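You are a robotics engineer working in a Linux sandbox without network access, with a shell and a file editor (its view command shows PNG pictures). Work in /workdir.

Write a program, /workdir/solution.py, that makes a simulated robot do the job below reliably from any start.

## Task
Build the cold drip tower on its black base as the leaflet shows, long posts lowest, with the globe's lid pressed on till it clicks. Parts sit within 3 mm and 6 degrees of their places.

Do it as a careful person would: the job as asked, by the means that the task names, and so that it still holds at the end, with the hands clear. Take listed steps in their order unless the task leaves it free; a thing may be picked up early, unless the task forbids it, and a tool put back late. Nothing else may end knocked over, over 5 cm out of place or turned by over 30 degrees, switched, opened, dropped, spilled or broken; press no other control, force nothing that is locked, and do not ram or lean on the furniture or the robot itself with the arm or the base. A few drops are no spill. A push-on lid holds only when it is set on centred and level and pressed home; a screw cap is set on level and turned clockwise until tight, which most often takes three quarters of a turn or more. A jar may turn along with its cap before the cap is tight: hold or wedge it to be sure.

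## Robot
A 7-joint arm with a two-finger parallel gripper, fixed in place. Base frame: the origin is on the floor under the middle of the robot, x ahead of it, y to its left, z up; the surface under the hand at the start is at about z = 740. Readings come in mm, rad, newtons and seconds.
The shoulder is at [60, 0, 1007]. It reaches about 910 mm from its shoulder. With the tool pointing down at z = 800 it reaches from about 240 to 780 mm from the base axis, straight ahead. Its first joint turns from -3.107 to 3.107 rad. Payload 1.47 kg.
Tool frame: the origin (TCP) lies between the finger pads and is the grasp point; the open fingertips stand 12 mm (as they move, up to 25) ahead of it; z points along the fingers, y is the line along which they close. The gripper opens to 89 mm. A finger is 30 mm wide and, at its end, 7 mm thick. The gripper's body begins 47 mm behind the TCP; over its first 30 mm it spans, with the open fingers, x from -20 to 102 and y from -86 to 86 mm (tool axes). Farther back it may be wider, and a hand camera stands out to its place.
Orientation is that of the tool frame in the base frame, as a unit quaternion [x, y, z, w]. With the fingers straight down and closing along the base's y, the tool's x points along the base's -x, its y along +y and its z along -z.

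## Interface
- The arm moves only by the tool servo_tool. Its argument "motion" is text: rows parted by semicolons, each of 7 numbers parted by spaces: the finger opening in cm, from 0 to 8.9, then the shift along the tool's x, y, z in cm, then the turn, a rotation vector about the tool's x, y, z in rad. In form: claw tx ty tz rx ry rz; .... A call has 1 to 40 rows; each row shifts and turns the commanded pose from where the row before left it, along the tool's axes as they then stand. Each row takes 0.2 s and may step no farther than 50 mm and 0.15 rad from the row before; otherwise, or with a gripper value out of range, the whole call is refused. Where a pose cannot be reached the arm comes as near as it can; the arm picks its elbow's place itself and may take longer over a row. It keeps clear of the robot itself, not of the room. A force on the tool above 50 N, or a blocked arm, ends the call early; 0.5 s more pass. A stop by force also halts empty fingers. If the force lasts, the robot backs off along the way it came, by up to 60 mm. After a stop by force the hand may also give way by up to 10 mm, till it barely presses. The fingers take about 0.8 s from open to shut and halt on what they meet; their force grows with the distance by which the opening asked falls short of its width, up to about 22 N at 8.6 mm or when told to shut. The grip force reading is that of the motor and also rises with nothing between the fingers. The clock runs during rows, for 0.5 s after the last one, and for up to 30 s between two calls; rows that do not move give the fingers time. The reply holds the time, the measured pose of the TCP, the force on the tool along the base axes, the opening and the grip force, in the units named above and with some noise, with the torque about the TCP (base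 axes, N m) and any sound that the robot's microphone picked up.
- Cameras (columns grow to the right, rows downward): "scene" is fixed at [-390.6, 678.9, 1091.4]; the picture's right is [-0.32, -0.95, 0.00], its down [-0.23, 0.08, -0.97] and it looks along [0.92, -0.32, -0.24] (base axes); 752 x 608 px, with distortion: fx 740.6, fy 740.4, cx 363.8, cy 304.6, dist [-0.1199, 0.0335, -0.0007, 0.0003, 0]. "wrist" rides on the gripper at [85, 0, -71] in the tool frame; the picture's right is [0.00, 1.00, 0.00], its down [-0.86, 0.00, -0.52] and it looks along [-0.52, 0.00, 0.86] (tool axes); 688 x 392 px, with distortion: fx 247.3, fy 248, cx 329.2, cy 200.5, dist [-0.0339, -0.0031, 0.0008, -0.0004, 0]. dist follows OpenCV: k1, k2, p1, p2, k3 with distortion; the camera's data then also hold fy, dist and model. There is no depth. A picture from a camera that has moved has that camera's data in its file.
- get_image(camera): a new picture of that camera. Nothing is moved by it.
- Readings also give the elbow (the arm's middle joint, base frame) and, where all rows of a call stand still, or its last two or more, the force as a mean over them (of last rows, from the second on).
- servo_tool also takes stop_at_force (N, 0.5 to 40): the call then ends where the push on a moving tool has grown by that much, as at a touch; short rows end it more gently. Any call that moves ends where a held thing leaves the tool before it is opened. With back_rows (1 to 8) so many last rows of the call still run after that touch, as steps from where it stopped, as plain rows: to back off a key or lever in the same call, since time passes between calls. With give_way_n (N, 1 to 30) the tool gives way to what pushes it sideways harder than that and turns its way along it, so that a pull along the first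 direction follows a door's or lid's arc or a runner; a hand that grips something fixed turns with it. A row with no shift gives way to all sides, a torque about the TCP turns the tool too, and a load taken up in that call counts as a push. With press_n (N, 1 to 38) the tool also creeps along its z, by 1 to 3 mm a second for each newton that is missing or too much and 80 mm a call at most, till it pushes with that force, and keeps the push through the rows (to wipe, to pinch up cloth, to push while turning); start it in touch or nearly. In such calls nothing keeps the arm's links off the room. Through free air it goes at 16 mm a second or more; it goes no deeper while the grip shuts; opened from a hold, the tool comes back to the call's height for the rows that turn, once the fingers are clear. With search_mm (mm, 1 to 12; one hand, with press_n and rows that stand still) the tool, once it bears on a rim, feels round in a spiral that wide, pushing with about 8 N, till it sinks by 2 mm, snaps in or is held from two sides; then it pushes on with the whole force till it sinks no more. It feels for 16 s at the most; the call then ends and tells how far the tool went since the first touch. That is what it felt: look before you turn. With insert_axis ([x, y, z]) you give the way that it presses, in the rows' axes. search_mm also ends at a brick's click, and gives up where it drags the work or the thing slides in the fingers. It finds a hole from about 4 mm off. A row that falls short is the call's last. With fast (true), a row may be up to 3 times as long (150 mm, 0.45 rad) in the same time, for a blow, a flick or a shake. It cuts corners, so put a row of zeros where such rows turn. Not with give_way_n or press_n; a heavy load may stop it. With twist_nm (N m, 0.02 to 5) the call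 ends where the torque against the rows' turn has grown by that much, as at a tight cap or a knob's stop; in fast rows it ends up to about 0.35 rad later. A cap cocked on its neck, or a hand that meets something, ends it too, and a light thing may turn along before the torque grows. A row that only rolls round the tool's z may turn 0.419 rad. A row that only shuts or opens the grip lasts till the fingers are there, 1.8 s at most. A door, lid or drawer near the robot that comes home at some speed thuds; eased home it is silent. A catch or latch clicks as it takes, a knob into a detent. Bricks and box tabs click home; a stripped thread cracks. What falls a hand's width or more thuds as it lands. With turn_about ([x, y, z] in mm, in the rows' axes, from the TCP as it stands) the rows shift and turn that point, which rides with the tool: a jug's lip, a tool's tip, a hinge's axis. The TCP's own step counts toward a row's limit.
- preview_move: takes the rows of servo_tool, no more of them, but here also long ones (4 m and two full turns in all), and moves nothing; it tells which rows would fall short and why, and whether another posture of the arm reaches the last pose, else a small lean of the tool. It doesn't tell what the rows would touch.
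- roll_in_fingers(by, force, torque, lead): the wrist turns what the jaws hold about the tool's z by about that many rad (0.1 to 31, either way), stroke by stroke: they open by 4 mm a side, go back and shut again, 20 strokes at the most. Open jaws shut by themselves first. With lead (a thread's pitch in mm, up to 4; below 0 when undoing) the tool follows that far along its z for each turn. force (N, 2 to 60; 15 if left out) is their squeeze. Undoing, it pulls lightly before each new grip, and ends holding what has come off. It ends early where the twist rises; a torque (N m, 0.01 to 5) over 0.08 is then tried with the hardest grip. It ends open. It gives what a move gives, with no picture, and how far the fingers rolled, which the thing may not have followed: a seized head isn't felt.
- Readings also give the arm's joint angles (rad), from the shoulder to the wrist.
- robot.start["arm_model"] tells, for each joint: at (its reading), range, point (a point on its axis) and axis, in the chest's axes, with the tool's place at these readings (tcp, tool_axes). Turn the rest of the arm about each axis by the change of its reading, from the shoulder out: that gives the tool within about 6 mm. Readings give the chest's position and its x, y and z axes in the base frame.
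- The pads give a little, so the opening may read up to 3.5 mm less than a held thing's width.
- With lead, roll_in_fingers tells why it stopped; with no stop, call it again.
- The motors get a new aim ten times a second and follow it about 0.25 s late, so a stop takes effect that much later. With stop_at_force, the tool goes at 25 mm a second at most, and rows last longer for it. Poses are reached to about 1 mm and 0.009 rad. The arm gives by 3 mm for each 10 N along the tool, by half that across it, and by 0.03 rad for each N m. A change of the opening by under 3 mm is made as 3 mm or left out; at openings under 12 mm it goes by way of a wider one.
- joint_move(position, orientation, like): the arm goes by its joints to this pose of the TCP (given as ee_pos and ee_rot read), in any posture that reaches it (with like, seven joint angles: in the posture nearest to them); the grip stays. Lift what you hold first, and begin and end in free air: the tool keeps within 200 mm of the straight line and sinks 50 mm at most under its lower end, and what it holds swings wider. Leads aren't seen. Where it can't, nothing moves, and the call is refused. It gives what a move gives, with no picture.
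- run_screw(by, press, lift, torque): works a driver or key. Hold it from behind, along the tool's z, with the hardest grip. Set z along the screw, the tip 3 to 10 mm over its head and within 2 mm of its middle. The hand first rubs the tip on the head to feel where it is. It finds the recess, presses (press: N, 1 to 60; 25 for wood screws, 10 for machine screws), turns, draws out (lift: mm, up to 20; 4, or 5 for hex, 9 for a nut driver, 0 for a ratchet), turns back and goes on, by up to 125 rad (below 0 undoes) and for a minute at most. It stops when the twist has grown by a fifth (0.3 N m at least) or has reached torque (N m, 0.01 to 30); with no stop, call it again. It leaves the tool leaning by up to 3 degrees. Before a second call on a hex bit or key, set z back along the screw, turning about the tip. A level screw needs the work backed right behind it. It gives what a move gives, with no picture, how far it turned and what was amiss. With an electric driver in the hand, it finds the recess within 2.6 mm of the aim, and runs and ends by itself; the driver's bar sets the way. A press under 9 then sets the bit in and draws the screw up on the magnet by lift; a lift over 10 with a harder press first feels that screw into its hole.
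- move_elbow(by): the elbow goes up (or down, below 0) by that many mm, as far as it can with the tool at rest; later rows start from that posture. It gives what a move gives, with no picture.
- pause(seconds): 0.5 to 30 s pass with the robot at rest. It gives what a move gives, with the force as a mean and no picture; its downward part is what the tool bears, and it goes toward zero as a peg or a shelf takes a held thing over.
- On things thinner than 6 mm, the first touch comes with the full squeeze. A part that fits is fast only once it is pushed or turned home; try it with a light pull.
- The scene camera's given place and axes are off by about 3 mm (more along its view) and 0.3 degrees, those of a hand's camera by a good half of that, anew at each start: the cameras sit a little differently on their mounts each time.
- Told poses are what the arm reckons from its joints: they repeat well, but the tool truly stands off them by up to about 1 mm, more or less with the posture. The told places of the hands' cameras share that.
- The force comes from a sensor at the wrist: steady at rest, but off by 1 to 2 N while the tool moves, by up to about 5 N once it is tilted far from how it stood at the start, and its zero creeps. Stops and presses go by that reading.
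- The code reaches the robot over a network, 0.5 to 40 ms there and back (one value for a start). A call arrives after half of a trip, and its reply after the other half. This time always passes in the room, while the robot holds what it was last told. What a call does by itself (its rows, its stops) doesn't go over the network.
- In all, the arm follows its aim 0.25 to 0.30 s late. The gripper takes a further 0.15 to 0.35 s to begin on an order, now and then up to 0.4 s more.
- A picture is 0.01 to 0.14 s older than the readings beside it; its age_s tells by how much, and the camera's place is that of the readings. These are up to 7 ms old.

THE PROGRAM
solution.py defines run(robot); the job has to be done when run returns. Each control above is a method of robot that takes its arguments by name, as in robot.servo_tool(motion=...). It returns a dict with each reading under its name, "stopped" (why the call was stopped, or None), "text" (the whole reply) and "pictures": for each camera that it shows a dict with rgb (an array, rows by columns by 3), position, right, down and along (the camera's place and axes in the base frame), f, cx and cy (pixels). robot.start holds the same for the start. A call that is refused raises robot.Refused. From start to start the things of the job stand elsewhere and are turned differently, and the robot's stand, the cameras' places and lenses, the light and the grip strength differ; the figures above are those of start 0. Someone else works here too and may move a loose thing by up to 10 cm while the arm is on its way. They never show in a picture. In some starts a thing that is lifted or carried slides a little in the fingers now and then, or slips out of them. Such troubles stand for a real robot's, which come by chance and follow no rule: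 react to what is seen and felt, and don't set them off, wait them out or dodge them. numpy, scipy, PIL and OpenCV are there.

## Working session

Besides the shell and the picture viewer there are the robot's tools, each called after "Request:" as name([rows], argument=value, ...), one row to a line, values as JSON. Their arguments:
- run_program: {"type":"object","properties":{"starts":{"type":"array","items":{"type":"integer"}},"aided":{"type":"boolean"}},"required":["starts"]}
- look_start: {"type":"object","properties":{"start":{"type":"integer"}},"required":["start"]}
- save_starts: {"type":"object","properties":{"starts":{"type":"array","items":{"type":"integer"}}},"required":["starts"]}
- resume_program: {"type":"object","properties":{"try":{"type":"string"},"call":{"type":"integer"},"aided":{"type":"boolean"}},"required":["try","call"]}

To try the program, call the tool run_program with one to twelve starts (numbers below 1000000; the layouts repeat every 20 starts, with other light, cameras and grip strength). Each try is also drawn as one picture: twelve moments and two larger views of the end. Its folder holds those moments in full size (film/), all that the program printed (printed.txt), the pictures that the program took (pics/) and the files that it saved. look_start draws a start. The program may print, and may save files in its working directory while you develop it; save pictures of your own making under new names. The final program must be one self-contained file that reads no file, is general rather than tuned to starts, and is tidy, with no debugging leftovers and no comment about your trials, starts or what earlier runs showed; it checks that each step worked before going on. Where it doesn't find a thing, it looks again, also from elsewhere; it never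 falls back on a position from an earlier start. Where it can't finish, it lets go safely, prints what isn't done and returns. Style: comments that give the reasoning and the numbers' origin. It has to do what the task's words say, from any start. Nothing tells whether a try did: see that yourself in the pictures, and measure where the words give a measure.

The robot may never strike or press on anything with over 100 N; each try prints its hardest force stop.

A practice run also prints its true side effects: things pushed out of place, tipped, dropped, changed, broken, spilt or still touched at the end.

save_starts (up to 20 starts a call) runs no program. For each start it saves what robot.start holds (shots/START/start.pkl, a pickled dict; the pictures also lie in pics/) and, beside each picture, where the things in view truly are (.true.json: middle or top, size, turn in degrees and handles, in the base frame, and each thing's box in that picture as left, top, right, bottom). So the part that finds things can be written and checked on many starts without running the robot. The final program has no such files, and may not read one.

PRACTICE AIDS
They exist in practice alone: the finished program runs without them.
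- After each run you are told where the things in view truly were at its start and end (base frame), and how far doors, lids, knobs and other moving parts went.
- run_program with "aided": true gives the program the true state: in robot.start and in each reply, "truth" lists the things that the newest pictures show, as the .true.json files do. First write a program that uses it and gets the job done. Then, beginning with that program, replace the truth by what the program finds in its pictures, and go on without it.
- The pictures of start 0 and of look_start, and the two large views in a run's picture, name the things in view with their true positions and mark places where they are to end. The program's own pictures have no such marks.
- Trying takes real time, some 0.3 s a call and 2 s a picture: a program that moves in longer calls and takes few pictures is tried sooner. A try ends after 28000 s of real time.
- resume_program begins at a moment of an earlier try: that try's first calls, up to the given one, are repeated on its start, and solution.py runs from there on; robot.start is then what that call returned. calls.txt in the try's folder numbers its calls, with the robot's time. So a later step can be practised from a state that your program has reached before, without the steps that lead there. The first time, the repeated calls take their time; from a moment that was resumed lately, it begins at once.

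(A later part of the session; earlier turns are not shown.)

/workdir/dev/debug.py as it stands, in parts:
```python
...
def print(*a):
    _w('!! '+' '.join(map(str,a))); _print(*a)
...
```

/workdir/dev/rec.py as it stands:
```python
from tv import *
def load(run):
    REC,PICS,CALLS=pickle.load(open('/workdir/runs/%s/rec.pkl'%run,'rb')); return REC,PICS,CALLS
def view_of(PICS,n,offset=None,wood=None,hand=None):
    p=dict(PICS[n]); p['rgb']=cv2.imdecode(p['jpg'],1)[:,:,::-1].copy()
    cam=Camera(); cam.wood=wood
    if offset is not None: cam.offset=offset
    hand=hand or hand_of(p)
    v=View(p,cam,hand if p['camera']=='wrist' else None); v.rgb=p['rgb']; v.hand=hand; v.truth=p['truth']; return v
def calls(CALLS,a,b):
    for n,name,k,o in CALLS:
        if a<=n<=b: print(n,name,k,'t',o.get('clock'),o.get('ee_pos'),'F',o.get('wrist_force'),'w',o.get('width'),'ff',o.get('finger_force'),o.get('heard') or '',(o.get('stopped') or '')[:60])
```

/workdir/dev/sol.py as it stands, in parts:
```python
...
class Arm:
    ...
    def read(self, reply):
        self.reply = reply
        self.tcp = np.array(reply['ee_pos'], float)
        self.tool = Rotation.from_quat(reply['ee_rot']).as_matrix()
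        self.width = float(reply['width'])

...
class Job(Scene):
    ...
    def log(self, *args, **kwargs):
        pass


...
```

```bash
cd /workdir && cp dev/final_018.py solution.py; for s in 280 281 284 297; do echo "== $s"; grep -nE "DROP|!!|STOP" runs/024_start$s/log.txt | cut -c1-200; done; for s in 283 286 287 288 291 292 298 299; do echo "== $s"; grep -nE "DROP|slipped" runs/024_start$s/log.txt | cut -c1-200; done
```

```text
== 280
19:DROP carafe at row 17 tcp [493.0, 336.1, 869.6]
20:!! Setback: the carafe slipped out of the fingers while on the way
25:!! Setback: the fingers shut to 51 mm at the carafe
29:!! Setback: the fingers shut to 53 mm at the carafe
33:!! Setback: the fingers shut to 52 mm at the carafe
37:!! Setback: the fingers shut to 51 mm at the carafe
41:!! Setback: the fingers shut to 52 mm at the carafe
45:!! Setback: the fingers shut to 52 mm at the carafe
49:!! Setback: the fingers shut to 52 mm at the carafe
52:!! Setback: the fingers shut to 49 mm at the carafe
53:!! Not done. Not on the tower: carafe, long post, long post, long post, plate, cylinder, disc, spreader, short post, short post, short post, plate, globe, lid, rod. The lid has not clicked.
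== 281
50:DROP plate at row 0 tcp [355.2, 598.0, 954.4]
51:!! Setback: the plate slipped out of the fingers while on the way
144:DROP rod at row 4 tcp [565.8, 83.5, 1197.6]
145:!! Setback: the rod slipped out of the fingers while on the way
153:    STOP 317 stopped in row 21: the held thing left the tool; the commanded pose is now the measured one
154:!! Setback: the rod slipped out of the fingers while on the way
158:!! Setback: no rod is to be seen
159:!! Setback: no rod is to be seen
160:!! Setback: no rod is to be seen
161:!! Setback: no rod is to be seen
162:!! Setback: no rod is to be seen
163:!! Setback: no rod is to be seen
164:!! Setback: no rod is to be seen
165:!! Not done. Not on the tower: rod.
== 284
66:DROP cylinder at row 7 tcp [533.7, 232.2, 993.2]
67:!! Setback: the cylinder slipped out of the fingers while on the way
100:DROP short post at row 0 tcp [227.4, 432.5, 1001.1]
101:!! Setback: the short post slipped out of the fingers while on the way
151:DROP lid at row 10 tcp [545.1, 168.9, 1107.8]
152:!! Setback: the lid slipped out of the fingers while on the way
161:!! Setback: the lid slid 8 mm in the fingers
165:!! Setback: the fingers shut to 47 mm at the lid
169:    STOP 414 stopped in row 4: the held thing left the tool; the commanded pose is now the measured one
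170:!! Setback: the lid slipped out of the fingers while lifting it
187:!! Setback: the lid did not click
193:!! Setback: the lid is not in its seat
207:!! Setback: the lid did not click
213:!! Setback: the lid did not click
219:!! Setback: the lid did not click
225:!! Setback: the lid is not in its seat
239:!! Setback: the lid did not click
245:!! Setback: the lid is not in its seat
259:!! Setback: the lid did not click
260:!! Not done. Not on the tower: rod. The lid has not clicked.
== 297
21:    STOP 54 stopped in row 2: the arm was blocked (arm near the robot's body); the commanded pose is now the measured one
22:!! Setback: while backing off: stopped in row 2: the arm was blocked (arm near the robot's body); the commanded pose is now the measured one
46:    STOP 115 stopped in row 7: the held thing left the tool; the commanded pose is now the measured one
47:!! Setback: the long post slipped out of the fingers while on the way
72:DROP plate at row 16 tcp [505.2, 408.8, 919.7]
73:!! Setback: the plate slipped out of the fingers while on the way
89:!! Setback: the plate did not go into its place
92:!! Setback: while lining it up: the arm fell short
93:!! Setback: while on the way: the arm fell short
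96:!! Setback: while lining it up: the arm fell short
97:!! Setback: while on the way: the arm fell short
100:!! Setback: while lining it up: the arm fell short
101:!! Setback: while on the way: the arm fell short
104:!! Setback: while lining it up: the arm fell short
105:!! Not done. Not on the tower: plate, cylinder, disc, spreader, short post, short post, short post, plate, globe, lid, rod. The lid has not clicked.
== 283
74:DROP disc at row 7 tcp [405.1, 207.7, 1017.0]
75:!! Setback: the disc slipped out of the fingers while on the way
166:DROP lid at row 18 tcp [496.2, 149.2, 1213.3]
167:!! Setback: the lid slipped out of the fingers while on the way
== 286
18:DROP carafe at row 1 tcp [582.3, -164.3, 905.0]
19:!! Setback: the carafe slipped out of the fingers while on the way
49:!! Setback: the long post slipped out of the fingers while on the way
82:DROP plate at row 0 tcp [686.7, 204.6, 953.3]
83:!! Setback: the plate slipped out of the fingers while on the way
132:DROP short post at row 7 tcp [533.6, 162.6, 965.7]
133:!! Setback: the short post slipped out of the fingers while on the way
149:DROP short post at row 0 tcp [584.9, 346.0, 1003.6]
150:!! Setback: the short post slipped out of the fingers while on the way
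166:DROP plate at row 21 tcp [545.8, 45.7, 1001.8]
167:!! Setback: the plate slipped out of the fingers while on the way
== 287
106:DROP short post at row 12 tcp [503.1, 411.0, 967.3]
107:!! Setback: the short post slipped out of the fingers while on the way
== 288
36:!! Setback: the long post slipped out of the fingers while on the way
97:!! Setback: the spreader slipped out of the fingers while on the way
131:DROP short post at row 8 tcp [132.1, 612.4, 965.7]
132:!! Setback: the short post slipped out of the fingers while on the way
== 291
142:DROP lid at row 14 tcp [376.8, 337.3, 1072.3]
143:!! Setback: the lid slipped out of the fingers while on the way
== 292
94:DROP short post at row 13 tcp [475.3, 311.8, 1037.4]
95:!! Setback: the short post slipped out of the fingers while on the way
== 298
55:DROP long post at row 3 tcp [414.1, 382.0, 953.1]
56:!! Setback: the long post slipped out of the fingers while on the way
105:DROP spreader at row 16 tcp [608.8, 216.0, 997.3]
106:!! Setback: the spreader slipped out of the fingers while on the way
== 299
35:DROP long post at row 17 tcp [388.4, 141.0, 883.1]
36:!! Setback: the long post slipped out of the fingers while on the way
```

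```bash
cd /workdir && cut -c1-230 runs/024_start280/log.txt | sed -n 15,75p
```

```text
  32 seen carafe there 0.53 ERR[-0.3 -0.1  0. ] tilt 0/0
  35 gripped carafe  F[0.4 0.1 0. ] w43.3
  37 hold carafe slide 0.00 swing 0.00 there 0.54 ERR[-0.7  1.1  0.3] tilt 0/0 TRIAL ERR[-0.7  1.1  0.3] tilt 0/0
    HEARD 38 thud
DROP carafe at row 17 tcp [493.0, 336.1, 869.6]
!! Setback: the carafe slipped out of the fingers while on the way
  46 found carafe score 0.43 at [494.2 337.  777. ] ERR[  0.2  -0.  -16. ] tilt 0/0
52 plan carafe cost 0.54 polar [549.6   0.7 820.9   0.    0.    0. ] opening 63.60 aside None cam [ 0.7 -0.7 -2.9] t 132.00 cpu 34.74
  54 seen carafe there 0.39 ERR[  0.2   0.7 -16. ] tilt 0/0
  67 found carafe score 0.43 at [494.7 337.9 777. ] ERR[ -0.3  -0.1 -16. ] tilt 0/0
!! Setback: the fingers shut to 51 mm at the carafe
67 plan carafe cost 0.57 polar [550.6   0.7 820.9   0.    0.   -0.5] opening 63.60 aside None cam [ 0.7 -0.7 -2.9] t 169.50 cpu 43.22
  69 seen carafe there 0.40 ERR[  0.5  -0.1 -16. ] tilt 0/0
  83 found carafe score 0.45 at [489.2 343.  777. ] ERR[ -5.8   4.  -16. ] tilt 0/0
!! Setback: the fingers shut to 53 mm at the carafe
83 plan carafe cost 0.58 polar [549.5   0.7 820.9   0.    0.    0.5] opening 63.60 aside None cam [ 0.7 -0.7 -2.9] t 208.50 cpu 51.71
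  86 seen carafe there 0.32 ERR[ -4.7   5.4 -16. ] tilt 0/0
  99 found carafe score 0.43 at [494.7 333.5 777. ] ERR[  2.7  -6.5 -16. ] tilt 0/0
!! Setback: the fingers shut to 52 mm at the carafe
99 plan carafe cost 0.69 polar [547.9   0.7 820.9   0.    0.   -1. ] opening 63.60 aside None cam [ 0.7 -0.7 -2.9] t 250.60 cpu 61.04
  102 seen carafe there 0.37 ERR[  4.3  -7.5 -16. ] tilt 0/0
  115 found carafe score 0.45 at [488.7 343.4 777. ] ERR[ -4.3   6.4 -16. ] tilt 0/0
!! Setback: the fingers shut to 51 mm at the carafe
115 plan carafe cost 0.71 polar [549.3   0.7 820.9   0.    0.    1.1] opening 63.60 aside None cam [ 0.7 -0.7 -2.9] t 294.10 cpu 69.32
  117 seen carafe there 0.36 ERR[ -5.3   7.7 -16. ] tilt 0/0
  130 found carafe score 0.42 at [493.7 332.6 777. ] ERR[  2.7  -5.4 -16. ] tilt 0/0
!! Setback: the fingers shut to 52 mm at the carafe
130 plan carafe cost 0.89 polar [546.6   0.7 820.9   0.    0.   -1.5] opening 63.60 aside None cam [ 0.7 -0.7 -2.9] t 336.40 cpu 78.46
  132 seen carafe there 0.37 ERR[  2.5  -4.1 -16. ] tilt 0/0
  145 found carafe score 0.41 at [494.  333.6 777. ] ERR[  3.   -5.4 -16. ] tilt 0/0
!! Setback: the fingers shut to 52 mm at the carafe
145 plan carafe cost 0.93 polar [547.4   0.7 820.9   0.    0.    1.6] opening 63.60 aside None cam [ 0.7 -0.7 -2.9] t 378.40 cpu 87.86
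  148 seen carafe there 0.34 ERR[  1.7  -5.4 -16. ] tilt 0/0
  163 found carafe score 0.43 at [493.7 333.2 777. ] ERR[  2.7  -4.8 -16. ] tilt 0/0
!! Setback: the fingers shut to 52 mm at the carafe
163 plan carafe cost 1.23 polar [544.8   0.6 820.8   0.3  -0.3   0.9] opening 63.60 aside None cam [ 0.7 -0.7 -2.9] t 425.70 cpu 97.05
  165 seen carafe there 0.51 ERR[  1.   -5.7 -16. ] tilt 0/0
!! Setback: the fingers shut to 49 mm at the carafe
!! Not done. Not on the tower: carafe, long post, long post, long post, plate, cylinder, disc, spreader, short post, short post, short post, plate, globe, lid, rod. The lid has not clicked.
real time 919 cpu 98
```

```bash
cd /workdir && cut -c1-210 runs/024_start297/log.txt | sed -n '1,30p;42,106p'
```

```text
  29 found long post score 0.76 at [270.1 629.6 809.5] ERR[ 1.1 -0.4  0.5] tilt 0/0
  29 found long post score 0.76 at [227.8 586.9 809.5] ERR[ 0.8 -1.1  0.5] tilt 0/0
  29 found long post score 0.75 at [185.3 544.6 809.5] ERR[ 1.3 -0.4  0.5] tilt 0/0
  29 found short post score 0.73 at [227.7 502.2 791. ] ERR[ 0.7 -0.8  0. ] tilt 0/0
  29 found short post score 0.73 at [312.4 587.2 791. ] ERR[ 0.4 -0.8  0. ] tilt 0/0
  29 found short post score 0.72 at [270.1 544.7 791. ] ERR[ 1.1 -0.3  0. ] tilt 0/0
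  29 found rod score 0.45 at [781.7  65.9 794. ] ERR[-0.3 -1.1  0. ] tilt 0/1
  29 found lid score 0.77 at [542.6 123.7 749. ] ERR[ 0.6 -0.3  0. ] tilt 0/0
  29 found spreader score 0.72 at [719.9 179.3 748. ] ERR[ 0.9 -0.7  0. ] tilt 0/0
  29 found disc score 0.57 at [634.7 -42.  757.5] ERR[ 0.7 -1.   0.5] tilt 0/0
  29 found carafe score 0.67 at [833.4  29.1 777. ] ERR[ 0.4 -0.9  0. ] tilt 0/0
  29 found globe score 0.64 at [773.  327.  777.6] ERR[ 2.   0.  -0.4] tilt 59/59
  29 found cylinder score 0.60 at [424.1 218.6 777. ] ERR[ 0.1 -0.4  0. ] tilt 0/0
  37 found globe score 0.66 at [771.9 326.9 777.7] ERR[ 0.9 -0.1 -0.3] tilt 60/59
37 plan globe cost 3.26 polar [814.5   0.4 814.2   0.2  -0.6  -0. ] opening 67.30 aside [  4.  559.9 754. ] cam [ 2.3 -0.8  2.2] t 86.70 cpu 30.70
  39 seen globe there 0.66 ERR[ 0.8 -0.2 -0.3] tilt 60/59
  42 gripped globe  F[0.3 0.5 0.2] w47.5
  44 hold globe slide 0.00 swing 0.00 there 0.60 ERR[ 0.2  0.2 -0.1] tilt 60/59 TRIAL ERR[ 0.2  0.2 -0.1] tilt 60/59
  47 hold globe slide 0.00 swing 0.00 there 0.66 ERR[ 0.4 -0.6  0.1] tilt 59/57 TRIAL ERR[ 0.4 -0.6  0.1] tilt 59/57
  52 touch globe left [-0.4  0.1  0.3] F[ 0.4  0.8 -0.4] w47.2
    STOP 54 stopped in row 2: the arm was blocked (arm near the robot's body); the commanded pose is now the measured one
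!! Setback: while backing off: stopped in row 2: the arm was blocked (arm near the robot's body); the commanded pose is now the measured one
  72 found globe score 0.76 at [ 46.8 556.1 778.1] ERR[-0.2  0.1  0.1] tilt 61/61
72 plan carafe cost 1.31 polar [770.5   0.  820.8  -0.   -0.4  -0. ] opening 63.60 aside None cam [ 0.9 -0.8  2.2] t 166.70 cpu 41.94
  74 seen carafe there 0.48 ERR[0.1 0.4 0. ] tilt 0/0
  77 gripped carafe  F[0.  0.4 0. ] w43.5
  79 hold carafe slide 0.00 swing 0.00 there 0.64 ERR[0.2 0.2 0.6] tilt 0/0 TRIAL ERR[0.2 0.2 0.6] tilt 0/0
  81 hold carafe slide 0.00 swing 0.00 there 0.53 ERR[ 0.  -0.1  0.2] tilt 0/0 TRIAL ERR[ 0.  -0.1  0.2] tilt 0/0
  81 tower base support 0.80 moved [-1.1  0.4  0. ] ERR[ 0.3 -0.4  0. ] tilt 0/0 yaw -0.1 TRIAL ERR[-0.8 -0.   0. ] tilt 0/0 yaw -0.1
  83 touch carafe left [0.8 0.2 0.2] F[0.5 0.5 0.3] w43.5
  106 seen long post there 0.80 ERR[-0.5 -0.6  0.5] tilt 0/0
  112 gripped long post  F[0.3 0.4 0.1] w18.1
  114 hold long post slide 0.00 swing 0.00 there 0.81 ERR[ 0.4 -0.5  0.7] tilt 0/0 TRIAL ERR[ 0.4 -0.5  0.7] tilt 0/0
    HEARD 115 thud
    STOP 115 stopped in row 7: the held thing left the tool; the commanded pose is now the measured one
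!! Setback: the long post slipped out of the fingers while on the way
  123 found long post score 0.82 at [249.7 575.5 809.5] ERR[-0.3 -0.5  0.5] tilt 0/0
  129 tower base support 0.69 moved [0.3 0.5 0. ] ERR[-0.7 -0.2  0. ] tilt 0/0 yaw -0.2 TRIAL ERR[-0.4  0.3  0. ] tilt 0/0 yaw -0.2
  129 checked long post seated 0.76 astray 0.79 ERR[ 0.2 -0.1  0.5] tilt 0/0 TRIAL ERR[-0.3 -0.3  0.9] tilt 0/0
129 plan long post cost 0.38 polar [605.2   1.3 843.3   0.   -0.1   0.3] opening 38.00 aside None cam [ 1.2 -0.8  2.2] t 280.10 cpu 52.86
  131 seen long post there 0.72 ERR[-0.6 -1.   0.5] tilt 0/0
  134 gripped long post  F[ 0.5  0.4 -0.1] w17.6
  136 hold long post slide 0.00 swing 0.00 there 0.72 ERR[ 0.3 -0.9 -0.3] tilt 0/0 TRIAL ERR[ 0.3 -0.9 -0.3] tilt 0/0
  138 hold long post slide 0.00 swing 0.00 there 0.80 ERR[-0.7 -0.9  0.2] tilt 0/1 TRIAL ERR[-0.7 -0.9  0.2] tilt 0/1
  138 tower base support 0.90 moved [-0.3 -0.1  0. ] ERR[-0.4  0.3  0. ] tilt 0/0 yaw -0.2 TRIAL ERR[-0.7  0.2  0. ] tilt 0/0 yaw -0.1
  140 touch long post left [0.8 0.2 0.3] F[ 0.1  0.3 -0.1] w17.6
  143 checked long post seated 0.70 astray 0.73 ERR[-0.5 -0.6  0.5] tilt 0/0 TRIAL ERR[-0.9 -1.1 -0.3] tilt 1/0
143 plan long post cost 0.64 polar [663.    1.2 843.3  -0.   -0.1  -0. ] opening 38.00 aside None cam [ 0.9 -0.8  2.2] t 311.20 cpu 54.08
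  145 seen long post there 0.74 ERR[-0.3 -0.   0.5] tilt 0/0
  148 gripped long post  F[ 0.7  0.4 -0.3] w18.1
  150 hold long post slide 0.00 swing 0.00 there 0.75 ERR[-0.4 -0.4 -0.1] tilt 0/1 TRIAL ERR[-0.4 -0.4 -0.1] tilt 0/1
  152 hold long post slide 0.00 swing 0.00 there 0.76 ERR[-0.5 -0.3 -0.1] tilt 0/1 TRIAL ERR[-0.5 -0.3 -0.1] tilt 0/1
  152 tower base support 0.75 moved [0.4 1.  0. ] ERR[-0.7  0.2 -0. ] tilt 0/0 yaw -0.1 TRIAL ERR[-0.3  1.2 -0. ] tilt 0/0 yaw -0.1
  157 touch long post left [-0.2  0.3  9.2] F[-0.4  0.3  0. ] w18.1
  163 touch long post left [ 0.7  0.2 -0.2] F[0.  0.4 0. ] w18.1
  166 checked long post seated 0.74 astray 0.75 ERR[-0.1  0.5  0.5] tilt 0/0 TRIAL ERR[-0.2  0.6  0.6] tilt 0/0
166 plan plate cost 0.85 polar [654.2   1.  764.    0.    0.    1.3] opening 73.70 aside None cam [ 1.  -0.8  2.2] t 347.70 cpu 55.19
  168 seen plate there 0.78 ERR[ 0.4 -1.4  0. ] tilt 0/0 yaw -0.2
  171 gripped plate  F[ 0.9 -0.4  2.6] w53.2
  173 hold plate slide 0.00 swing 0.00 there 0.52 ERR[-0.6 -0.2 -0.4] tilt 0/0 yaw 0.8 TRIAL ERR[-0.6 -0.2 -0.4] tilt 0/0 yaw 0.2
DROP plate at row 16 tcp [505.2, 408.8, 919.7]
!! Setback: the plate slipped out of the fingers while on the way
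  188 tower base support 0.40 moved [-0.3  0.5  0. ] ERR[-0.3  1.2 -0. ] tilt 0/0 yaw -0.1 TRIAL ERR[-0.7  1.7 -0. ] tilt 0/0 yaw -0.1
  188 checked long post seated 0.54 astray 0.55 ERR[0.6 1.  0.5] tilt 0/0 TRIAL ERR[0.3 1.1 0.9] tilt 0/0
204 plan plate cost 0.36 polar [431.4   1.  764.    0.    0.   -0.5] opening 73.70 aside None cam [ 1.  -0.8  2.2] t 422.80 cpu 59.45
  206 seen plate there 0.79 ERR[0.  0.4 0. ] tilt 0/0 yaw -0.6
  209 gripped plate  F[0.1 0.1 0.9] w53.7
  211 hold plate slide 0.00 swing 0.00 there 0.55 ERR[-1.3 -0.8  0.1] tilt 0/0 yaw -0.7 TRIAL ERR[-1.3 -0.8  0.1] tilt 0/0 yaw -0.3
  213 hold plate slide 0.00 swing 0.00 there 0.51 ERR[-1.1 -1.6  0.2] tilt 0/0 yaw -0.2 TRIAL ERR[-1.1 -1.6  0.2] tilt 0/0 yaw -0.5
  213 tower base support 0.63 moved [ 0.3 -1.9  0. ] ERR[-0.7  1.7 -0. ] tilt 0/0 yaw -0.1 TRIAL ERR[-0.4 -0.3 -0. ] tilt 0/0 yaw -0.1
  218 touch plate left [ 1.   2.1 32.3] F[-0.2  0.4  0.4] w53.7
  224 touch plate left [ 0.2  1.  33.7] F[ 0.   0.1 -0.3] w53.7
  230 touch plate left [-0.3  0.8 32.3] F[-0.4  0.5  0. ] w53.7
  236 touch plate left [ 1.   0.9 32.3] F[-0.4  0.  -0.1] w53.7
  242 touch plate left [ 0.2  0.2 33.8] F[-0.2  0.5 -0.2] w53.7
  245 touch plate left [-0.1 -0.4 33. ] F[ 0.1  0.5 -1. ] w53.7
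  251 touch plate left [ 0.4 -0.6 33.7] F[0.  0.5 0. ] w53.7
!! Setback: the plate did not go into its place
  254 hold plate slide -2.00 swing 0.00 there 0.43 ERR[-1.1 -1.3 -4. ] tilt 0/2 yaw -1.2 TRIAL ERR[-0.6 -0.4 -0.7] tilt 1/2 yaw -0.5
  254 tower base support 0.60 moved [-0.1  0.1  0. ] ERR[-0.4 -0.3 -0. ] tilt 0/0 yaw -0.1 TRIAL ERR[-0.5 -0.1 -0. ] tilt 0/0 yaw -0.1
!! Setback: while lining it up: the arm fell short
!! Setback: while on the way: the arm fell short
  258 hold plate slide 0.00 swing 0.00 there 0.54 ERR[-0.5 -0.3 -0.3] tilt 0/2 yaw 0.0 TRIAL ERR[-0.6 -0.4 -0. ] tilt 1/2 yaw 0.1
  258 tower base support 0.60 moved [-0.1 -0.   0. ] ERR[-0.5 -0.1 -0. ] tilt 0/0 yaw -0.1 TRIAL ERR[-0.5 -0.1 -0. ] tilt 0/0 yaw -0.1
!! Setback: while lining it up: the arm fell short
!! Setback: while on the way: the arm fell short
  262 hold plate slide 4.00 swing 0.00 there 0.54 ERR[-0.2 -0.2  5.2] tilt 0/1 yaw 0.9 TRIAL ERR[-0.   0.1  0.6] tilt 1/1 yaw 0.3
  262 tower base support 0.63 moved [0.4 0.  0. ] ERR[-0.5 -0.1 -0. ] tilt 0/0 yaw -0.1 TRIAL ERR[-0.1 -0.1 -0. ] tilt 0/0 yaw -0.1
!! Setback: while lining it up: the arm fell short
!! Setback: while on the way: the arm fell short
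  266 hold plate slide 0.00 swing 0.00 there 0.62 ERR[0.3 0.5 0.8] tilt 0/1 yaw -0.3 TRIAL ERR[0.  0.  0.8] tilt 0/1 yaw -0.4
  266 tower base support 0.63 moved [-0.3 -0.3  0. ] ERR[-0.1 -0.1 -0. ] tilt 0/0 yaw -0.1 TRIAL ERR[-0.5 -0.4 -0. ] tilt 0/0 yaw -0.1
!! Setback: while lining it up: the arm fell short
!! Not done. Not on the tower: plate, cylinder, disc, spreader, short post, short post, short post, plate, globe, lid, rod. The lid has not clicked.
real time 1276 cpu 70
```

```bash
cd /workdir && cut -c1-230 runs/024_start281/log.txt | sed -n '140,160p'; echo; cut -c1-230 runs/024_start284/log.txt | sed -n '148,195p'
```

```text
  288 seen rod there 0.68 ERR[ 0.5 -1.1  0. ] tilt 0/1
  291 gripped rod  F[ 0.1 -0.3  0.9] w17.6
  293 hold rod slide 0.00 swing 0.00 there 0.57 ERR[ 0.7 -0.4 -0. ] tilt 0/1 TRIAL ERR[ 0.7 -0.4 -0. ] tilt 0/1
    HEARD 294 thud, thud
DROP rod at row 4 tcp [565.8, 83.5, 1197.6]
!! Setback: the rod slipped out of the fingers while on the way
  302 found rod score 0.59 at [596.8  76.3 746.6] ERR[0.8 0.3 0.6] tilt 85/85
  309 tower plate support 0.54 moved [0.1 0.3 0. ] ERR[ 0.1 -0.4  0. ] tilt 0/0 yaw 0.2 TRIAL ERR[ 0.2 -0.1  0. ] tilt 0/0 yaw 0.2
  309 checked lid seated 0.74 astray 0.76 ERR[-0.4  0.9 -0. ] tilt 0/0 TRIAL ERR[-0.6  0.5 -0.2] tilt 1/0
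309 plan rod cost 5.32 polar [499.6   0.2 773.6  -0.4  -0.4  -0.8] opening 38.00 aside None cam [ 1.2 -0.   1.1] t 582.20 cpu 55.12
  311 seen rod there 0.55 ERR[1.2 0.7 0.9] tilt 86/85
  314 gripped rod  F[-0.8  0.2  0.7] w17.3
  316 hold rod slide 2.00 swing 0.00 there 0.48 ERR[ 1.3 -0.1  0.8] tilt 86/85 TRIAL ERR[ 1.3 -0.1  0.8] tilt 86/85
    STOP 317 stopped in row 21: the held thing left the tool; the commanded pose is now the measured one
!! Setback: the rod slipped out of the fingers while on the way
    HEARD 318 thud, thud
  332 tower plate support 0.55 moved [ 0.1 -0.2  0. ] ERR[ 0.2 -0.1 -0. ] tilt 0/0 yaw 0.2 TRIAL ERR[ 0.4 -0.3 -0. ] tilt 0/0 yaw 0.2
  332 checked lid seated 0.72 astray 0.76 ERR[ 0.7  0.7 -0. ] tilt 0/0 TRIAL ERR[0.1 0.3 0.2] tilt 0/0
!! Setback: no rod is to be seen
!! Setback: no rod is to be seen
!! Setback: no rod is to be seen

  356 gripped lid  F[0.5 0.2 0.1] w51.3
  358 hold lid slide 0.00 swing 0.00 there 0.41 ERR[ 2.1 -0.2  0.3] tilt 0/1 TRIAL ERR[ 2.1 -0.2  0.3] tilt 0/1
    HEARD 359 thud
DROP lid at row 10 tcp [545.1, 168.9, 1107.8]
!! Setback: the lid slipped out of the fingers while on the way
  367 found lid score 0.53 at [526.9  85.3 749.6] ERR[1.9 0.3 0.6] tilt 19/180
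  373 tower plate support 0.48 moved [ 0.4 -0.2  0. ] ERR[ 0.5  0.7 -0. ] tilt 0/0 yaw -0.3 TRIAL ERR[ 0.9  0.6 -0. ] tilt 0/0 yaw -0.3
  373 checked globe seated 0.58 astray 0.59 ERR[ 1.1  0.3 -0. ] tilt 0/0 TRIAL ERR[ 1.5 -0.2  0. ] tilt 1/0
373 plan lid cost 3.15 polar [473.    0.2 770.7   0.2   0.2  -0.5] opening 65.70 aside None cam [-0.4 -0.7 -1.4] t 707.00 cpu 73.84
  375 seen lid there 0.50 ERR[ 1.7  0.2 -0.2] tilt 18/180
  380 gripped lid  F[ 0.4  0.2 -0.2] w52.1
  382 hold lid slide 8.00 swing 0.00 there 0.32 ERR[ 1.8 -0.4 -0.6] tilt 18/180 TRIAL ERR[ 1.9 -0.1 -8.6] tilt 18/180
  393 found lid score 0.51 at [526.4  84.1 751.5] ERR[ 1.4 -0.9  2.5] tilt 20/180
!! Setback: the lid slid 8 mm in the fingers
393 plan lid cost 3.32 polar [474.4   0.2 772.2   0.   -0.1  -2.1] opening 71.70 aside None cam [-0.4 -0.7 -1.4] t 744.80 cpu 76.23
  395 seen lid there 0.40 ERR[ 1.4 -0.7  1.6] tilt 20/180
  408 found lid score 0.49 at [531.5  82.5 749. ]
!! Setback: the fingers shut to 47 mm at the lid
408 plan lid cost 1.60 polar [478.7   0.2 769.8   0.    0.    0.5] opening 71.70 aside None cam [-0.4 -0.7 -1.4] t 779.80 cpu 79.52
  410 seen lid there 0.40
  413 gripped lid  F[0.2 0.3 0. ] w51.3
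    STOP 414 stopped in row 4: the held thing left the tool; the commanded pose is now the measured one
!! Setback: the lid slipped out of the fingers while lifting it
  422 found lid score 0.49 at [534.8  79.3 749. ] ERR[ 1.8 -1.7  0. ] tilt 0/180
  429 tower plate support 0.47 moved [-0.  0.  0.] ERR[ 0.9  0.6 -0. ] tilt 0/0 yaw -0.3 TRIAL ERR[ 0.8  0.6 -0. ] tilt 0/0 yaw -0.3
  429 checked globe seated 0.56 astray 0.56 ERR[ 1.   0.3 -0. ] tilt 0/0 TRIAL ERR[ 0.9 -0.1  0.3] tilt 0/0
429 plan lid cost 1.60 polar [481.4   0.2 769.8   0.    0.    0.5] opening 71.70 aside None cam [-0.4 -0.7 -1.4] t 825.40 cpu 83.90
  431 seen lid there 0.27 ERR[ 0.3 -0.7  0. ] tilt 0/180
  434 gripped lid  F[0.3 0.3 0.1] w50.8
  436 hold lid slide 6.00 swing 0.00 there 0.44 ERR[ 0.4 -0.3 -0.7] tilt 0/179 TRIAL ERR[ 0.4 -0.3 -6.7] tilt 0/179
  438 hold lid slide 0.00 swing 0.00 there 0.51 ERR[ 0.6 -0.4 -6.7] tilt 0/179 TRIAL ERR[ 0.6 -0.4 -6.7] tilt 0/179
  438 tower plate support 0.51 moved [-0.2  0.1  0. ] ERR[ 0.8  0.6 -0. ] tilt 0/0 yaw -0.3 TRIAL ERR[ 0.7  0.7 -0. ] tilt 0/0 yaw -0.3
  441 touch lid left [-0.4 -0.1 -0.1] F[0.1 0.1 0.4] w50.8
  444 checked lid seated 0.69 astray 0.70 ERR[ 1.  1. -6.] tilt 0/180 TRIAL ERR[ 0.7  0.8 -6.9] tilt 0/180
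  448 press lid left [1.  0.2 6. ] F[0.3 0.5 0.4] w0.0
  451 press lid left [ 0.2 -0.1  6. ] F[0.1 0.1 0.6] w0.0
  454 press lid left [0.9 0.  5.8] F[-4.6 -2.1 30.9] w0.0
  462 tower plate support 0.51 moved [ 0.5 -0.2  0. ] ERR[ 0.7  0.7 -0. ] tilt 0/0 yaw -0.3 TRIAL ERR[ 1.2  0.5 -0. ] tilt 0/0 yaw -0.2
  462 checked lid seated 0.47 astray 0.68 ERR[-0.4  3.8 -6. ] tilt 0/180 TRIAL ERR[ 1.   0.9 -5.5] tilt 2/180
!! Setback: the lid did not click
  466 press lid left [0.2 0.1 5.9] F[0.1 0.4 0.9] w0.0
  469 press lid left [0.7 0.6 5.9] F[0.5 0.3 0.6] w0.0
  472 press lid left [ 0.1 -0.2  6. ] F[-3.8 -1.7 28.6] w0.0
  479 tower plate support 0.49 moved [-0.  -0.2  0. ] ERR[ 1.2  0.5 -0. ] tilt 0/0 yaw -0.2 TRIAL ERR[ 1.2  0.4 -0. ] tilt 0/0 yaw -0.3
  479 checked lid seated 0.39 astray 0.69 ERR[-2.5  4.7 -6. ] tilt 0/180 TRIAL ERR[ 0.7 -0.2 -5.7] tilt 2/180
!! Setback: the lid is not in its seat
479 plan lid cost 3.05 polar [ 530.5    0.4 1045.1   -0.    -0.    -0.8] opening 71.70 aside None cam [-0.4 -0.7 -1.4] t 918.90 cpu 86.24
  481 seen lid there 0.68 ERR[ 1.3 -0.3 -5.7] tilt 2/180
```

```bash
cd /workdir/dev && cat src_018/../t34.py | head -20; python3 t34.py 024_start297 37 75 | cut -c1-220; python3 t34.py 024_start297 203 270 | cut -c1-220 | awk 'NR<12 || NR>40'
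```

```text
from rec import *
R,P,C=load(sys.argv[1]); a,b=int(sys.argv[2]),int(sys.argv[3])
for n,name,k,o in C:
    if a<=n<=b and name!='get_image':
        tcp=np.array(o['ee_pos']); tool=Rotation.from_quat(o['ee_rot']).as_matrix()
        print(n,name[:5],k.get('motion',''),to_polar(tcp,tool),'j',np.array(o['joint angles']),'el',round(o['elbow'][2]-posture(tcp,tool)[0][2]),'st %.1f'%posture(tcp,tool)[3],(o.get('stopped') or '')[:40])
38 servo 11 [782.24   0.41 857.6    0.17  -0.63   0.01] j [ 0.46  0.87 -0.07  1.32  0.59  0.37 -0.48] el -1 st 0.4 
40 servo 1 [788.58   0.42 848.2    0.17  -0.63   0.  ] j [ 0.46  0.91 -0.07  1.28  0.58  0.38 -0.47] el -1 st 0.4 
41 servo 7 [814.08   0.43 813.5    0.16  -0.63  -0.  ] j [ 0.46  1.08 -0.08  1.07  0.56  0.4  -0.42] el -1 st 0.4 
42 servo 2 [814.17   0.43 813.8    0.16  -0.63  -0.  ] j [ 0.46  1.08 -0.08  1.07  0.56  0.41 -0.42] el -1 st 0.4 
43 servo 5 [813.79   0.43 849.1    0.16  -0.63  -0.01] j [ 0.47  1.02 -0.1   1.09  0.54  0.45 -0.39] el -2 st 0.4 
45 servo 40 [566.46   1.54 857.1   -0.65   0.3   -1.58] j [ 1.9   0.8  -0.2   1.29 -0.42  1.52  1.89] el -1 st 0.3 
46 servo 2 [566.55   1.54 857.5   -0.65   0.29  -1.58] j [ 1.9   0.8  -0.2   1.29 -0.42  1.52  1.89] el -1 st 0.3 
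48 servo 6 [566.63   1.54 834.4   -0.65   0.29  -1.59] j [ 1.9   0.82 -0.19  1.31 -0.43  1.47  1.92] el -1 st 0.3 
49 servo 2 [567.5    1.54 834.5   -0.64   0.29  -1.59] j [ 1.89  0.83 -0.19  1.3  -0.42  1.47  1.91] el -1 st 0.3 
50 servo 2 [566.31   1.54 835.8   -0.65   0.29  -1.59] j [ 1.9   0.82 -0.19  1.31 -0.43  1.47  1.92] el -1 st 0.3 
51 servo 2 [567.11   1.54 834.4   -0.64   0.29  -1.59] j [ 1.89  0.83 -0.19  1.31 -0.42  1.47  1.92] el -1 st 0.3 
52 servo 25 [567.     1.54 815.3   -0.64   0.29  -1.59] j [ 1.89  0.85 -0.19  1.31 -0.42  1.44  1.93] el -1 st 0.3 stopped in row 15: the force on the tool
53 servo 2 [567.     1.54 815.3   -0.64   0.29  -1.59] j [ 1.89  0.85 -0.19  1.31 -0.42  1.44  1.93] el -1 st 0.3 
54 servo 6 [567.01   1.54 815.1   -0.64   0.29  -1.59] j [ 1.89  0.85 -0.19  1.31 -0.42  1.44  1.93] el -1 st 0.3 stopped in row 2: the arm was blocked (a
55 servo 40 [ 350.35   -0.02 1078.9    -0.     -0.3     0.  ] j [ 1.03 -0.96 -0.65  2.35 -0.69  1.39  0.61] el -59 st 0.0 
56 servo 4 [ 350.35   -0.02 1078.9    -0.     -0.3     0.  ] j [ 1.03 -0.97 -0.65  2.35 -0.69  1.39  0.61] el -59 st 0.0 
58 move_  [ 350.25   -0.02 1079.1    -0.     -0.3     0.  ] j [ 0.29 -0.71 -0.22  2.4  -0.2   1.15  0.17] el -4 st 0.0 
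59 servo 12 [ 349.78    0.51 1080.5     0.     -0.3    -0.  ] j [ 0.57 -0.69 -0.05  2.41 -0.04  1.12  0.04] el 0 st 0.0 
61 servo 12 [ 349.79    1.03 1080.1     0.     -0.3     0.  ] j [ 0.87 -0.69  0.11  2.4   0.1   1.13 -0.09] el 0 st 0.0 
63 servo 13 [ 570.24    1.17 1080.     -0.     -0.5    -0.  ] j [ 0.88 -0.06  0.28  1.97  0.02  0.72 -0.01] el -1 st 0.0 
65 servo 12 [ 570.81    0.84 1080.2     0.     -0.5     0.01] j [ 0.7  -0.05  0.13  1.97  0.02  0.72 -0.02] el 0 st 0.0 
67 servo 12 [ 569.61    0.51 1080.9    -0.01   -0.5     0.  ] j [ 0.53 -0.05 -0.02  1.96 -0.01  0.73  0.01] el -1 st 0.0 
69 servo 12 [ 569.55    0.17 1080.5     0.     -0.5    -0.  ] j [ 0.35 -0.06 -0.17  1.97 -0.01  0.73  0.01] el 0 st 0.0 
71 servo 11 [ 569.83   -0.12 1080.2    -0.     -0.5     0.  ] j [ 0.19 -0.06 -0.3   1.97 -0.04  0.73  0.02] el -1 st 0.0 
73 servo 15 [748.98   0.04 871.1   -0.02  -0.42  -0.04] j [ 0.21  0.81 -0.23  1.31  0.23  0.62 -0.08] el -3 st 0.0 
75 servo 1 [753.12   0.04 862.5   -0.02  -0.42  -0.04] j [ 0.2   0.83 -0.23  1.29  0.23  0.61 -0.08] el -3 st 0.0 
203 servo 11 [ 569.78    0.2  1080.5    -0.     -0.5     0.  ] j [-0.19 -0.06  0.38  1.97  0.04  0.73 -0.02] el -1 st 0.0 
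205 servo 22 [430.75   1.01 818.3   -0.     0.    -0.53] j [ 0.14  0.18  0.86  2.37 -0.23  0.67  0.7 ] el -3 st 0.0 
207 servo 1 [432.51   1.01 807.7   -0.     0.    -0.53] j [ 0.17  0.23  0.83  2.37 -0.28  0.64  0.74] el -4 st 0.0 
208 servo 7 [432.37   1.01 763.5   -0.     0.    -0.53] j [ 0.26  0.36  0.71  2.37 -0.46  0.55  0.86] el -8 st 0.0 
209 servo 2 [432.57   1.01 763.7    0.     0.    -0.53] j [ 0.26  0.36  0.71  2.37 -0.46  0.55  0.86] el -8 st 0.0 
210 servo 5 [432.17   1.01 798.9    0.    -0.    -0.53] j [ 0.19  0.25  0.81  2.37 -0.31  0.62  0.76] el -5 st 0.0 
212 servo 19 [596.82   0.74 918.9    0.     0.     0.26] j [ 0.16  0.59  0.77  1.54 -0.43  1.19 -0.  ] el -16 st 0.0 
214 servo 5 [597.49   0.74 910.8   -0.    -0.     0.28] j [ 0.16  0.6   0.76  1.55 -0.44  1.17 -0.01] el -17 st 0.0 
215 servo 2 [597.54   0.74 910.4   -0.01  -0.02   0.27] j [ 0.15  0.59  0.76  1.57 -0.45  1.15 -0.  ] el -17 st 0.0 
216 servo 2 [597.1    0.74 908.9    0.    -0.01   0.27] j [ 0.15  0.6   0.76  1.56 -0.44  1.15 -0.01] el -17 st 0.0 
217 servo 2 [597.17   0.74 908.5    0.    -0.     0.27] j [ 0.16  0.6   0.76  1.55 -0.44  1.16 -0.01] el -17 st 0.0 
247 servo 2 [596.04   0.74 911.7   -0.01  -0.     0.28] j [ 0.17  0.59  0.74  1.55 -0.42  1.17 -0.02] el -16 st 0.0 
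248 servo 2 [595.96   0.74 911.5   -0.01   0.     0.27] j [ 0.17  0.59  0.74  1.55 -0.42  1.17 -0.01] el -15 st 0.0 
249 servo 2 [596.56   0.74 912.     0.    -0.     0.27] j [ 0.17  0.59  0.74  1.56 -0.42  1.16 -0.02] el -15 st 0.0 
250 servo 2 [595.59   0.74 911.4    0.     0.     0.27] j [ 0.17  0.59  0.74  1.55 -0.41  1.16 -0.02] el -16 st 0.0 
251 servo 33 [596.11   0.74 909.4    0.     0.     0.27] j [ 0.17  0.59  0.74  1.55 -0.42  1.16 -0.02] el -15 st 0.0 stopped in row 5: the force on the tool 
252 servo 8 [596.11   0.74 940.2    0.     0.     0.27] j [ 0.17  0.56  0.75  1.5  -0.39  1.23 -0.04] el -14 st 0.0 
253 servo 7 [595.46   0.74 918.8    0.     0.     0.27] j [ 0.17  0.58  0.74  1.55 -0.41  1.18 -0.03] el -15 st 0.0 
255 servo 5 [597.8    0.74 909.    -0.01  -0.     0.26] j [ 0.19  0.59  0.72  1.55 -0.43  1.16  0.  ] el -15 st 0.0 
256 servo 16 [836.76   0.93 829.5   -0.03  -0.67   0.1 ] j [ 0.7   1.21  0.47  0.9  -0.79  0.48  0.28] el -14 st 0.6 
257 servo 17 [596.09   0.74 914.2    0.     0.01   0.26] j [ 0.17  0.59  0.74  1.54 -0.42  1.19 -0.01] el -15 st 0.0 
259 servo 4 [598.11   0.74 907.8   -0.01  -0.     0.26] j [ 0.18  0.6   0.73  1.55 -0.43  1.16  0.  ] el -16 st 0.0 
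260 servo 16 [837.57   0.93 828.2   -0.03  -0.66   0.1 ] j [ 0.71  1.22  0.45  0.88 -0.75  0.49  0.27] el -12 st 0.7 
261 servo 17 [596.06   0.74 914.6    0.     0.02   0.26] j [ 0.19  0.59  0.72  1.52 -0.41  1.2  -0.02] el -14 st 0.0 
263 servo 4 [597.78   0.74 912.7   -0.01  -0.     0.27] j [ 0.19  0.59  0.72  1.54 -0.42  1.17 -0.02] el -15 st 0.0 
264 servo 18 [839.17   0.93 837.6   -0.03  -0.67  -0.06] j [ 0.72  1.2   0.44  0.88 -0.73  0.49  0.42] el -12 st 0.7 
265 servo 19 [595.39   0.74 918.7    0.     0.01   0.27] j [ 0.18  0.59  0.73  1.53 -0.41  1.2  -0.02] el -14 st 0.0 
267 servo 4 [597.33   0.74 912.6   -0.     0.     0.28] j [ 0.18  0.59  0.73  1.54 -0.42  1.17 -0.02] el -15 st 0.0 
268 servo 18 [840.72   0.93 838.1   -0.04  -0.68  -0.06] j [ 0.72  1.21  0.45  0.87 -0.75  0.49  0.42] el -13 st 0.7 
269 servo 26 [840.35   0.93 803.9   -0.04  -0.68  -0.06] j [ 0.73  1.27  0.42  0.84 -0.75  0.45  0.44] el -12 st 0.7 stopped in row 11: the force on the tool
270 servo 2 [840.27   0.93 804.4   -0.04  -0.68  -0.06] j [ 0.73  1.27  0.42  0.85 -0.75  0.44  0.44] el -12 st 0.7 
```

```bash
cd /workdir && grep -l "near the robot's body" runs/*/log.txt runs/*/printed.txt 2>/dev/null; cat dev/drops.py; python3 - <<'E'
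import glob,re,os
rows=[]
for d in sorted(glob.glob('/workdir/runs/0[12]*')):
    f=d+'/log.txt' if os.path.exists(d+'/log.txt') else d+'/printed.txt'
    if not os.path.exists(f): continue
    L=open(f).read().splitlines()
    ev=[]
    for i,l in enumerate(L):
        if 'slipped' in l and not L[i-1].startswith('DROP'): ev.append(re.sub(r'.*Setback: the (.*) slipped out of the fingers while (.*)',r'\1/\2',l))
    if ev: print(os.path.basename(d),ev,'BUILT' if any('tower is built' in l for l in L) else 'FAIL')
E
```

```text
runs/024_start297/log.txt
runs/024_start297/printed.txt
# the look-again after each drop, as offline cases
from rec import *
import glob,re,os
def cases(pattern):
    for run in sorted(glob.glob('/workdir/runs/'+pattern)):
        if not os.path.exists(run+'/rec.pkl'): continue
        run=run.split('/')[-1]; L=open('/workdir/runs/%s/log.txt'%run).read()
        kinds=re.findall(r'Setback: the (.*) slipped out',L)
        if not kinds: continue
        R,P,C=load(run)
        ends=[]; last=0
        for l in L.splitlines():
            t=l.split()
            if t and t[0].isdigit(): last=int(t[0])
            if 'slipped out' in l: ends.append(last)
        for kind,n in zip(kinds,ends):
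            r=[r for r in R if r['pic']<=n][-1]
            ks=[k for k in sorted(P) if k>n][:7]
            views=[view_of(P,k,r['offset'],r['wood']) for k in ks]
            known=[Thing(*t) for t in r['things']]
            hand=[o for m,_,_,o in C if m>n and 'ee_pos' in o][0]
            tr=[t for v in views for t in (v.truth['things'] if isinstance(v.truth,dict) else v.truth or []) if NAMES.get(t['name'])==kind and not any(k.kind==kind and np.linalg.norm(k.middle-t['centre'])<8 for k in known)]
            yield run,kind,ks,views,known,np.r_[hand['ee_pos'][:2],760],(tr[-1] if tr else None)
if __name__=='__main__':
    import time
    for run,kind,ks,views,known,point,t in cases(sys.argv[1]):
        if len(sys.argv)>2 and not re.search(sys.argv[2],kind): continue
        grid=bench_map(point,200); t0=time.time()
        f=find_parts([kind],views[:4],grid,np.ones(grid.shape[:2],bool),known,True)
        print(run,ks[0],kind,'true',t and (t['centre'],t['tilt']),'moved %.0f'%flat_gap(point,t['centre']) if t else '','|',*['%.2f err %s tilt %.0f'%(x.score,(x.middle-(t['centre'] if t else 0)).round(),np.degrees(x.tilt)) for x in f],'%.0fs'%(time.time()-t0),flush=True)
014_start13 ['spreader/on the way'] BUILT
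014_start2 ['short post/on the way'] BUILT
014_start3 ['rod/lifting it'] BUILT
014_start4 ['carafe/on the way'] BUILT
015_start26 ['spreader/on the way'] BUILT
017_start26 ['short post/on the way'] BUILT
017_start44 ['long post/on the way'] BUILT
018_start200 ['short post/on the way'] BUILT
018_start201 ['short post/on the way'] BUILT
018_start206 ['plate/on the way'] FAIL
018_start208 ['spreader/lifting it', 'spreader/on the way', 'short post/on the way'] BUILT
020_start221 ['long post/on the way'] FAIL
020_start231 ['cylinder/lifting it', 'cylinder/lifting it'] FAIL
021_start243 ['short post/on the way'] FAIL
021_start245 ['plate/on the way', 'cylinder/lifting it'] BUILT
021_start246 ['short post/on the way', 'short post/on the way'] FAIL
021_start247 ['plate/on the way'] FAIL
023_start272 ['globe/lifting it'] FAIL
023_start273 ['disc/on the way', 'short post/on the way', 'short post/on the way'] BUILT
023_start277 ['globe/raising it'] FAIL
024_start281 ['rod/on the way'] FAIL
024_start284 ['lid/lifting it'] FAIL
024_start286 ['long post/on the way'] FAIL
024_start288 ['long post/on the way', 'spreader/on the way'] BUILT
024_start297 ['long post/on the way'] FAIL
```

```bash
cd /workdir && ls runs/024_start297 runs/024_start297/pics | head -20; python3 - <<'E'
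import glob,json,pickle
for s in (17,0,8,1):
    for f in glob.glob('/workdir/shots/%d/start.pkl'%s):
        d=pickle.load(open(f,'rb')); print(s,d['pictures']['scene']['position'], d['ee_pos'])
E
grep -n "^54\|^53\|^55" runs/024_start297/calls.txt | cut -c1-400
```

```text
runs/024_start297:
calls.txt
film
film.png
log.txt
pics
printed.txt
rec.pkl
solution.py

runs/024_start297/pics:
000_scene.json
000_scene.png
000_wrist.json
000_wrist.png
004_wrist.json
004_wrist.png
006_wrist.json
006_wrist.png
009_wrist.json
17 [-349.   576.7 1150.9] [422.8, 109.4, 1056.2]
0 [-390.6  678.9 1091.4] [476.7, 93.2, 1076.5]
8 [-553.6  586.2 1126.6] [307.4, 420.3, 1074.5]
1 [-788.7  743.2 1222.4] [390.2, 141.7, 1089.6]
53:53 132.8 s servo_tool
54:54 133.6 s servo_tool
55:55 142.4 s servo_tool
```

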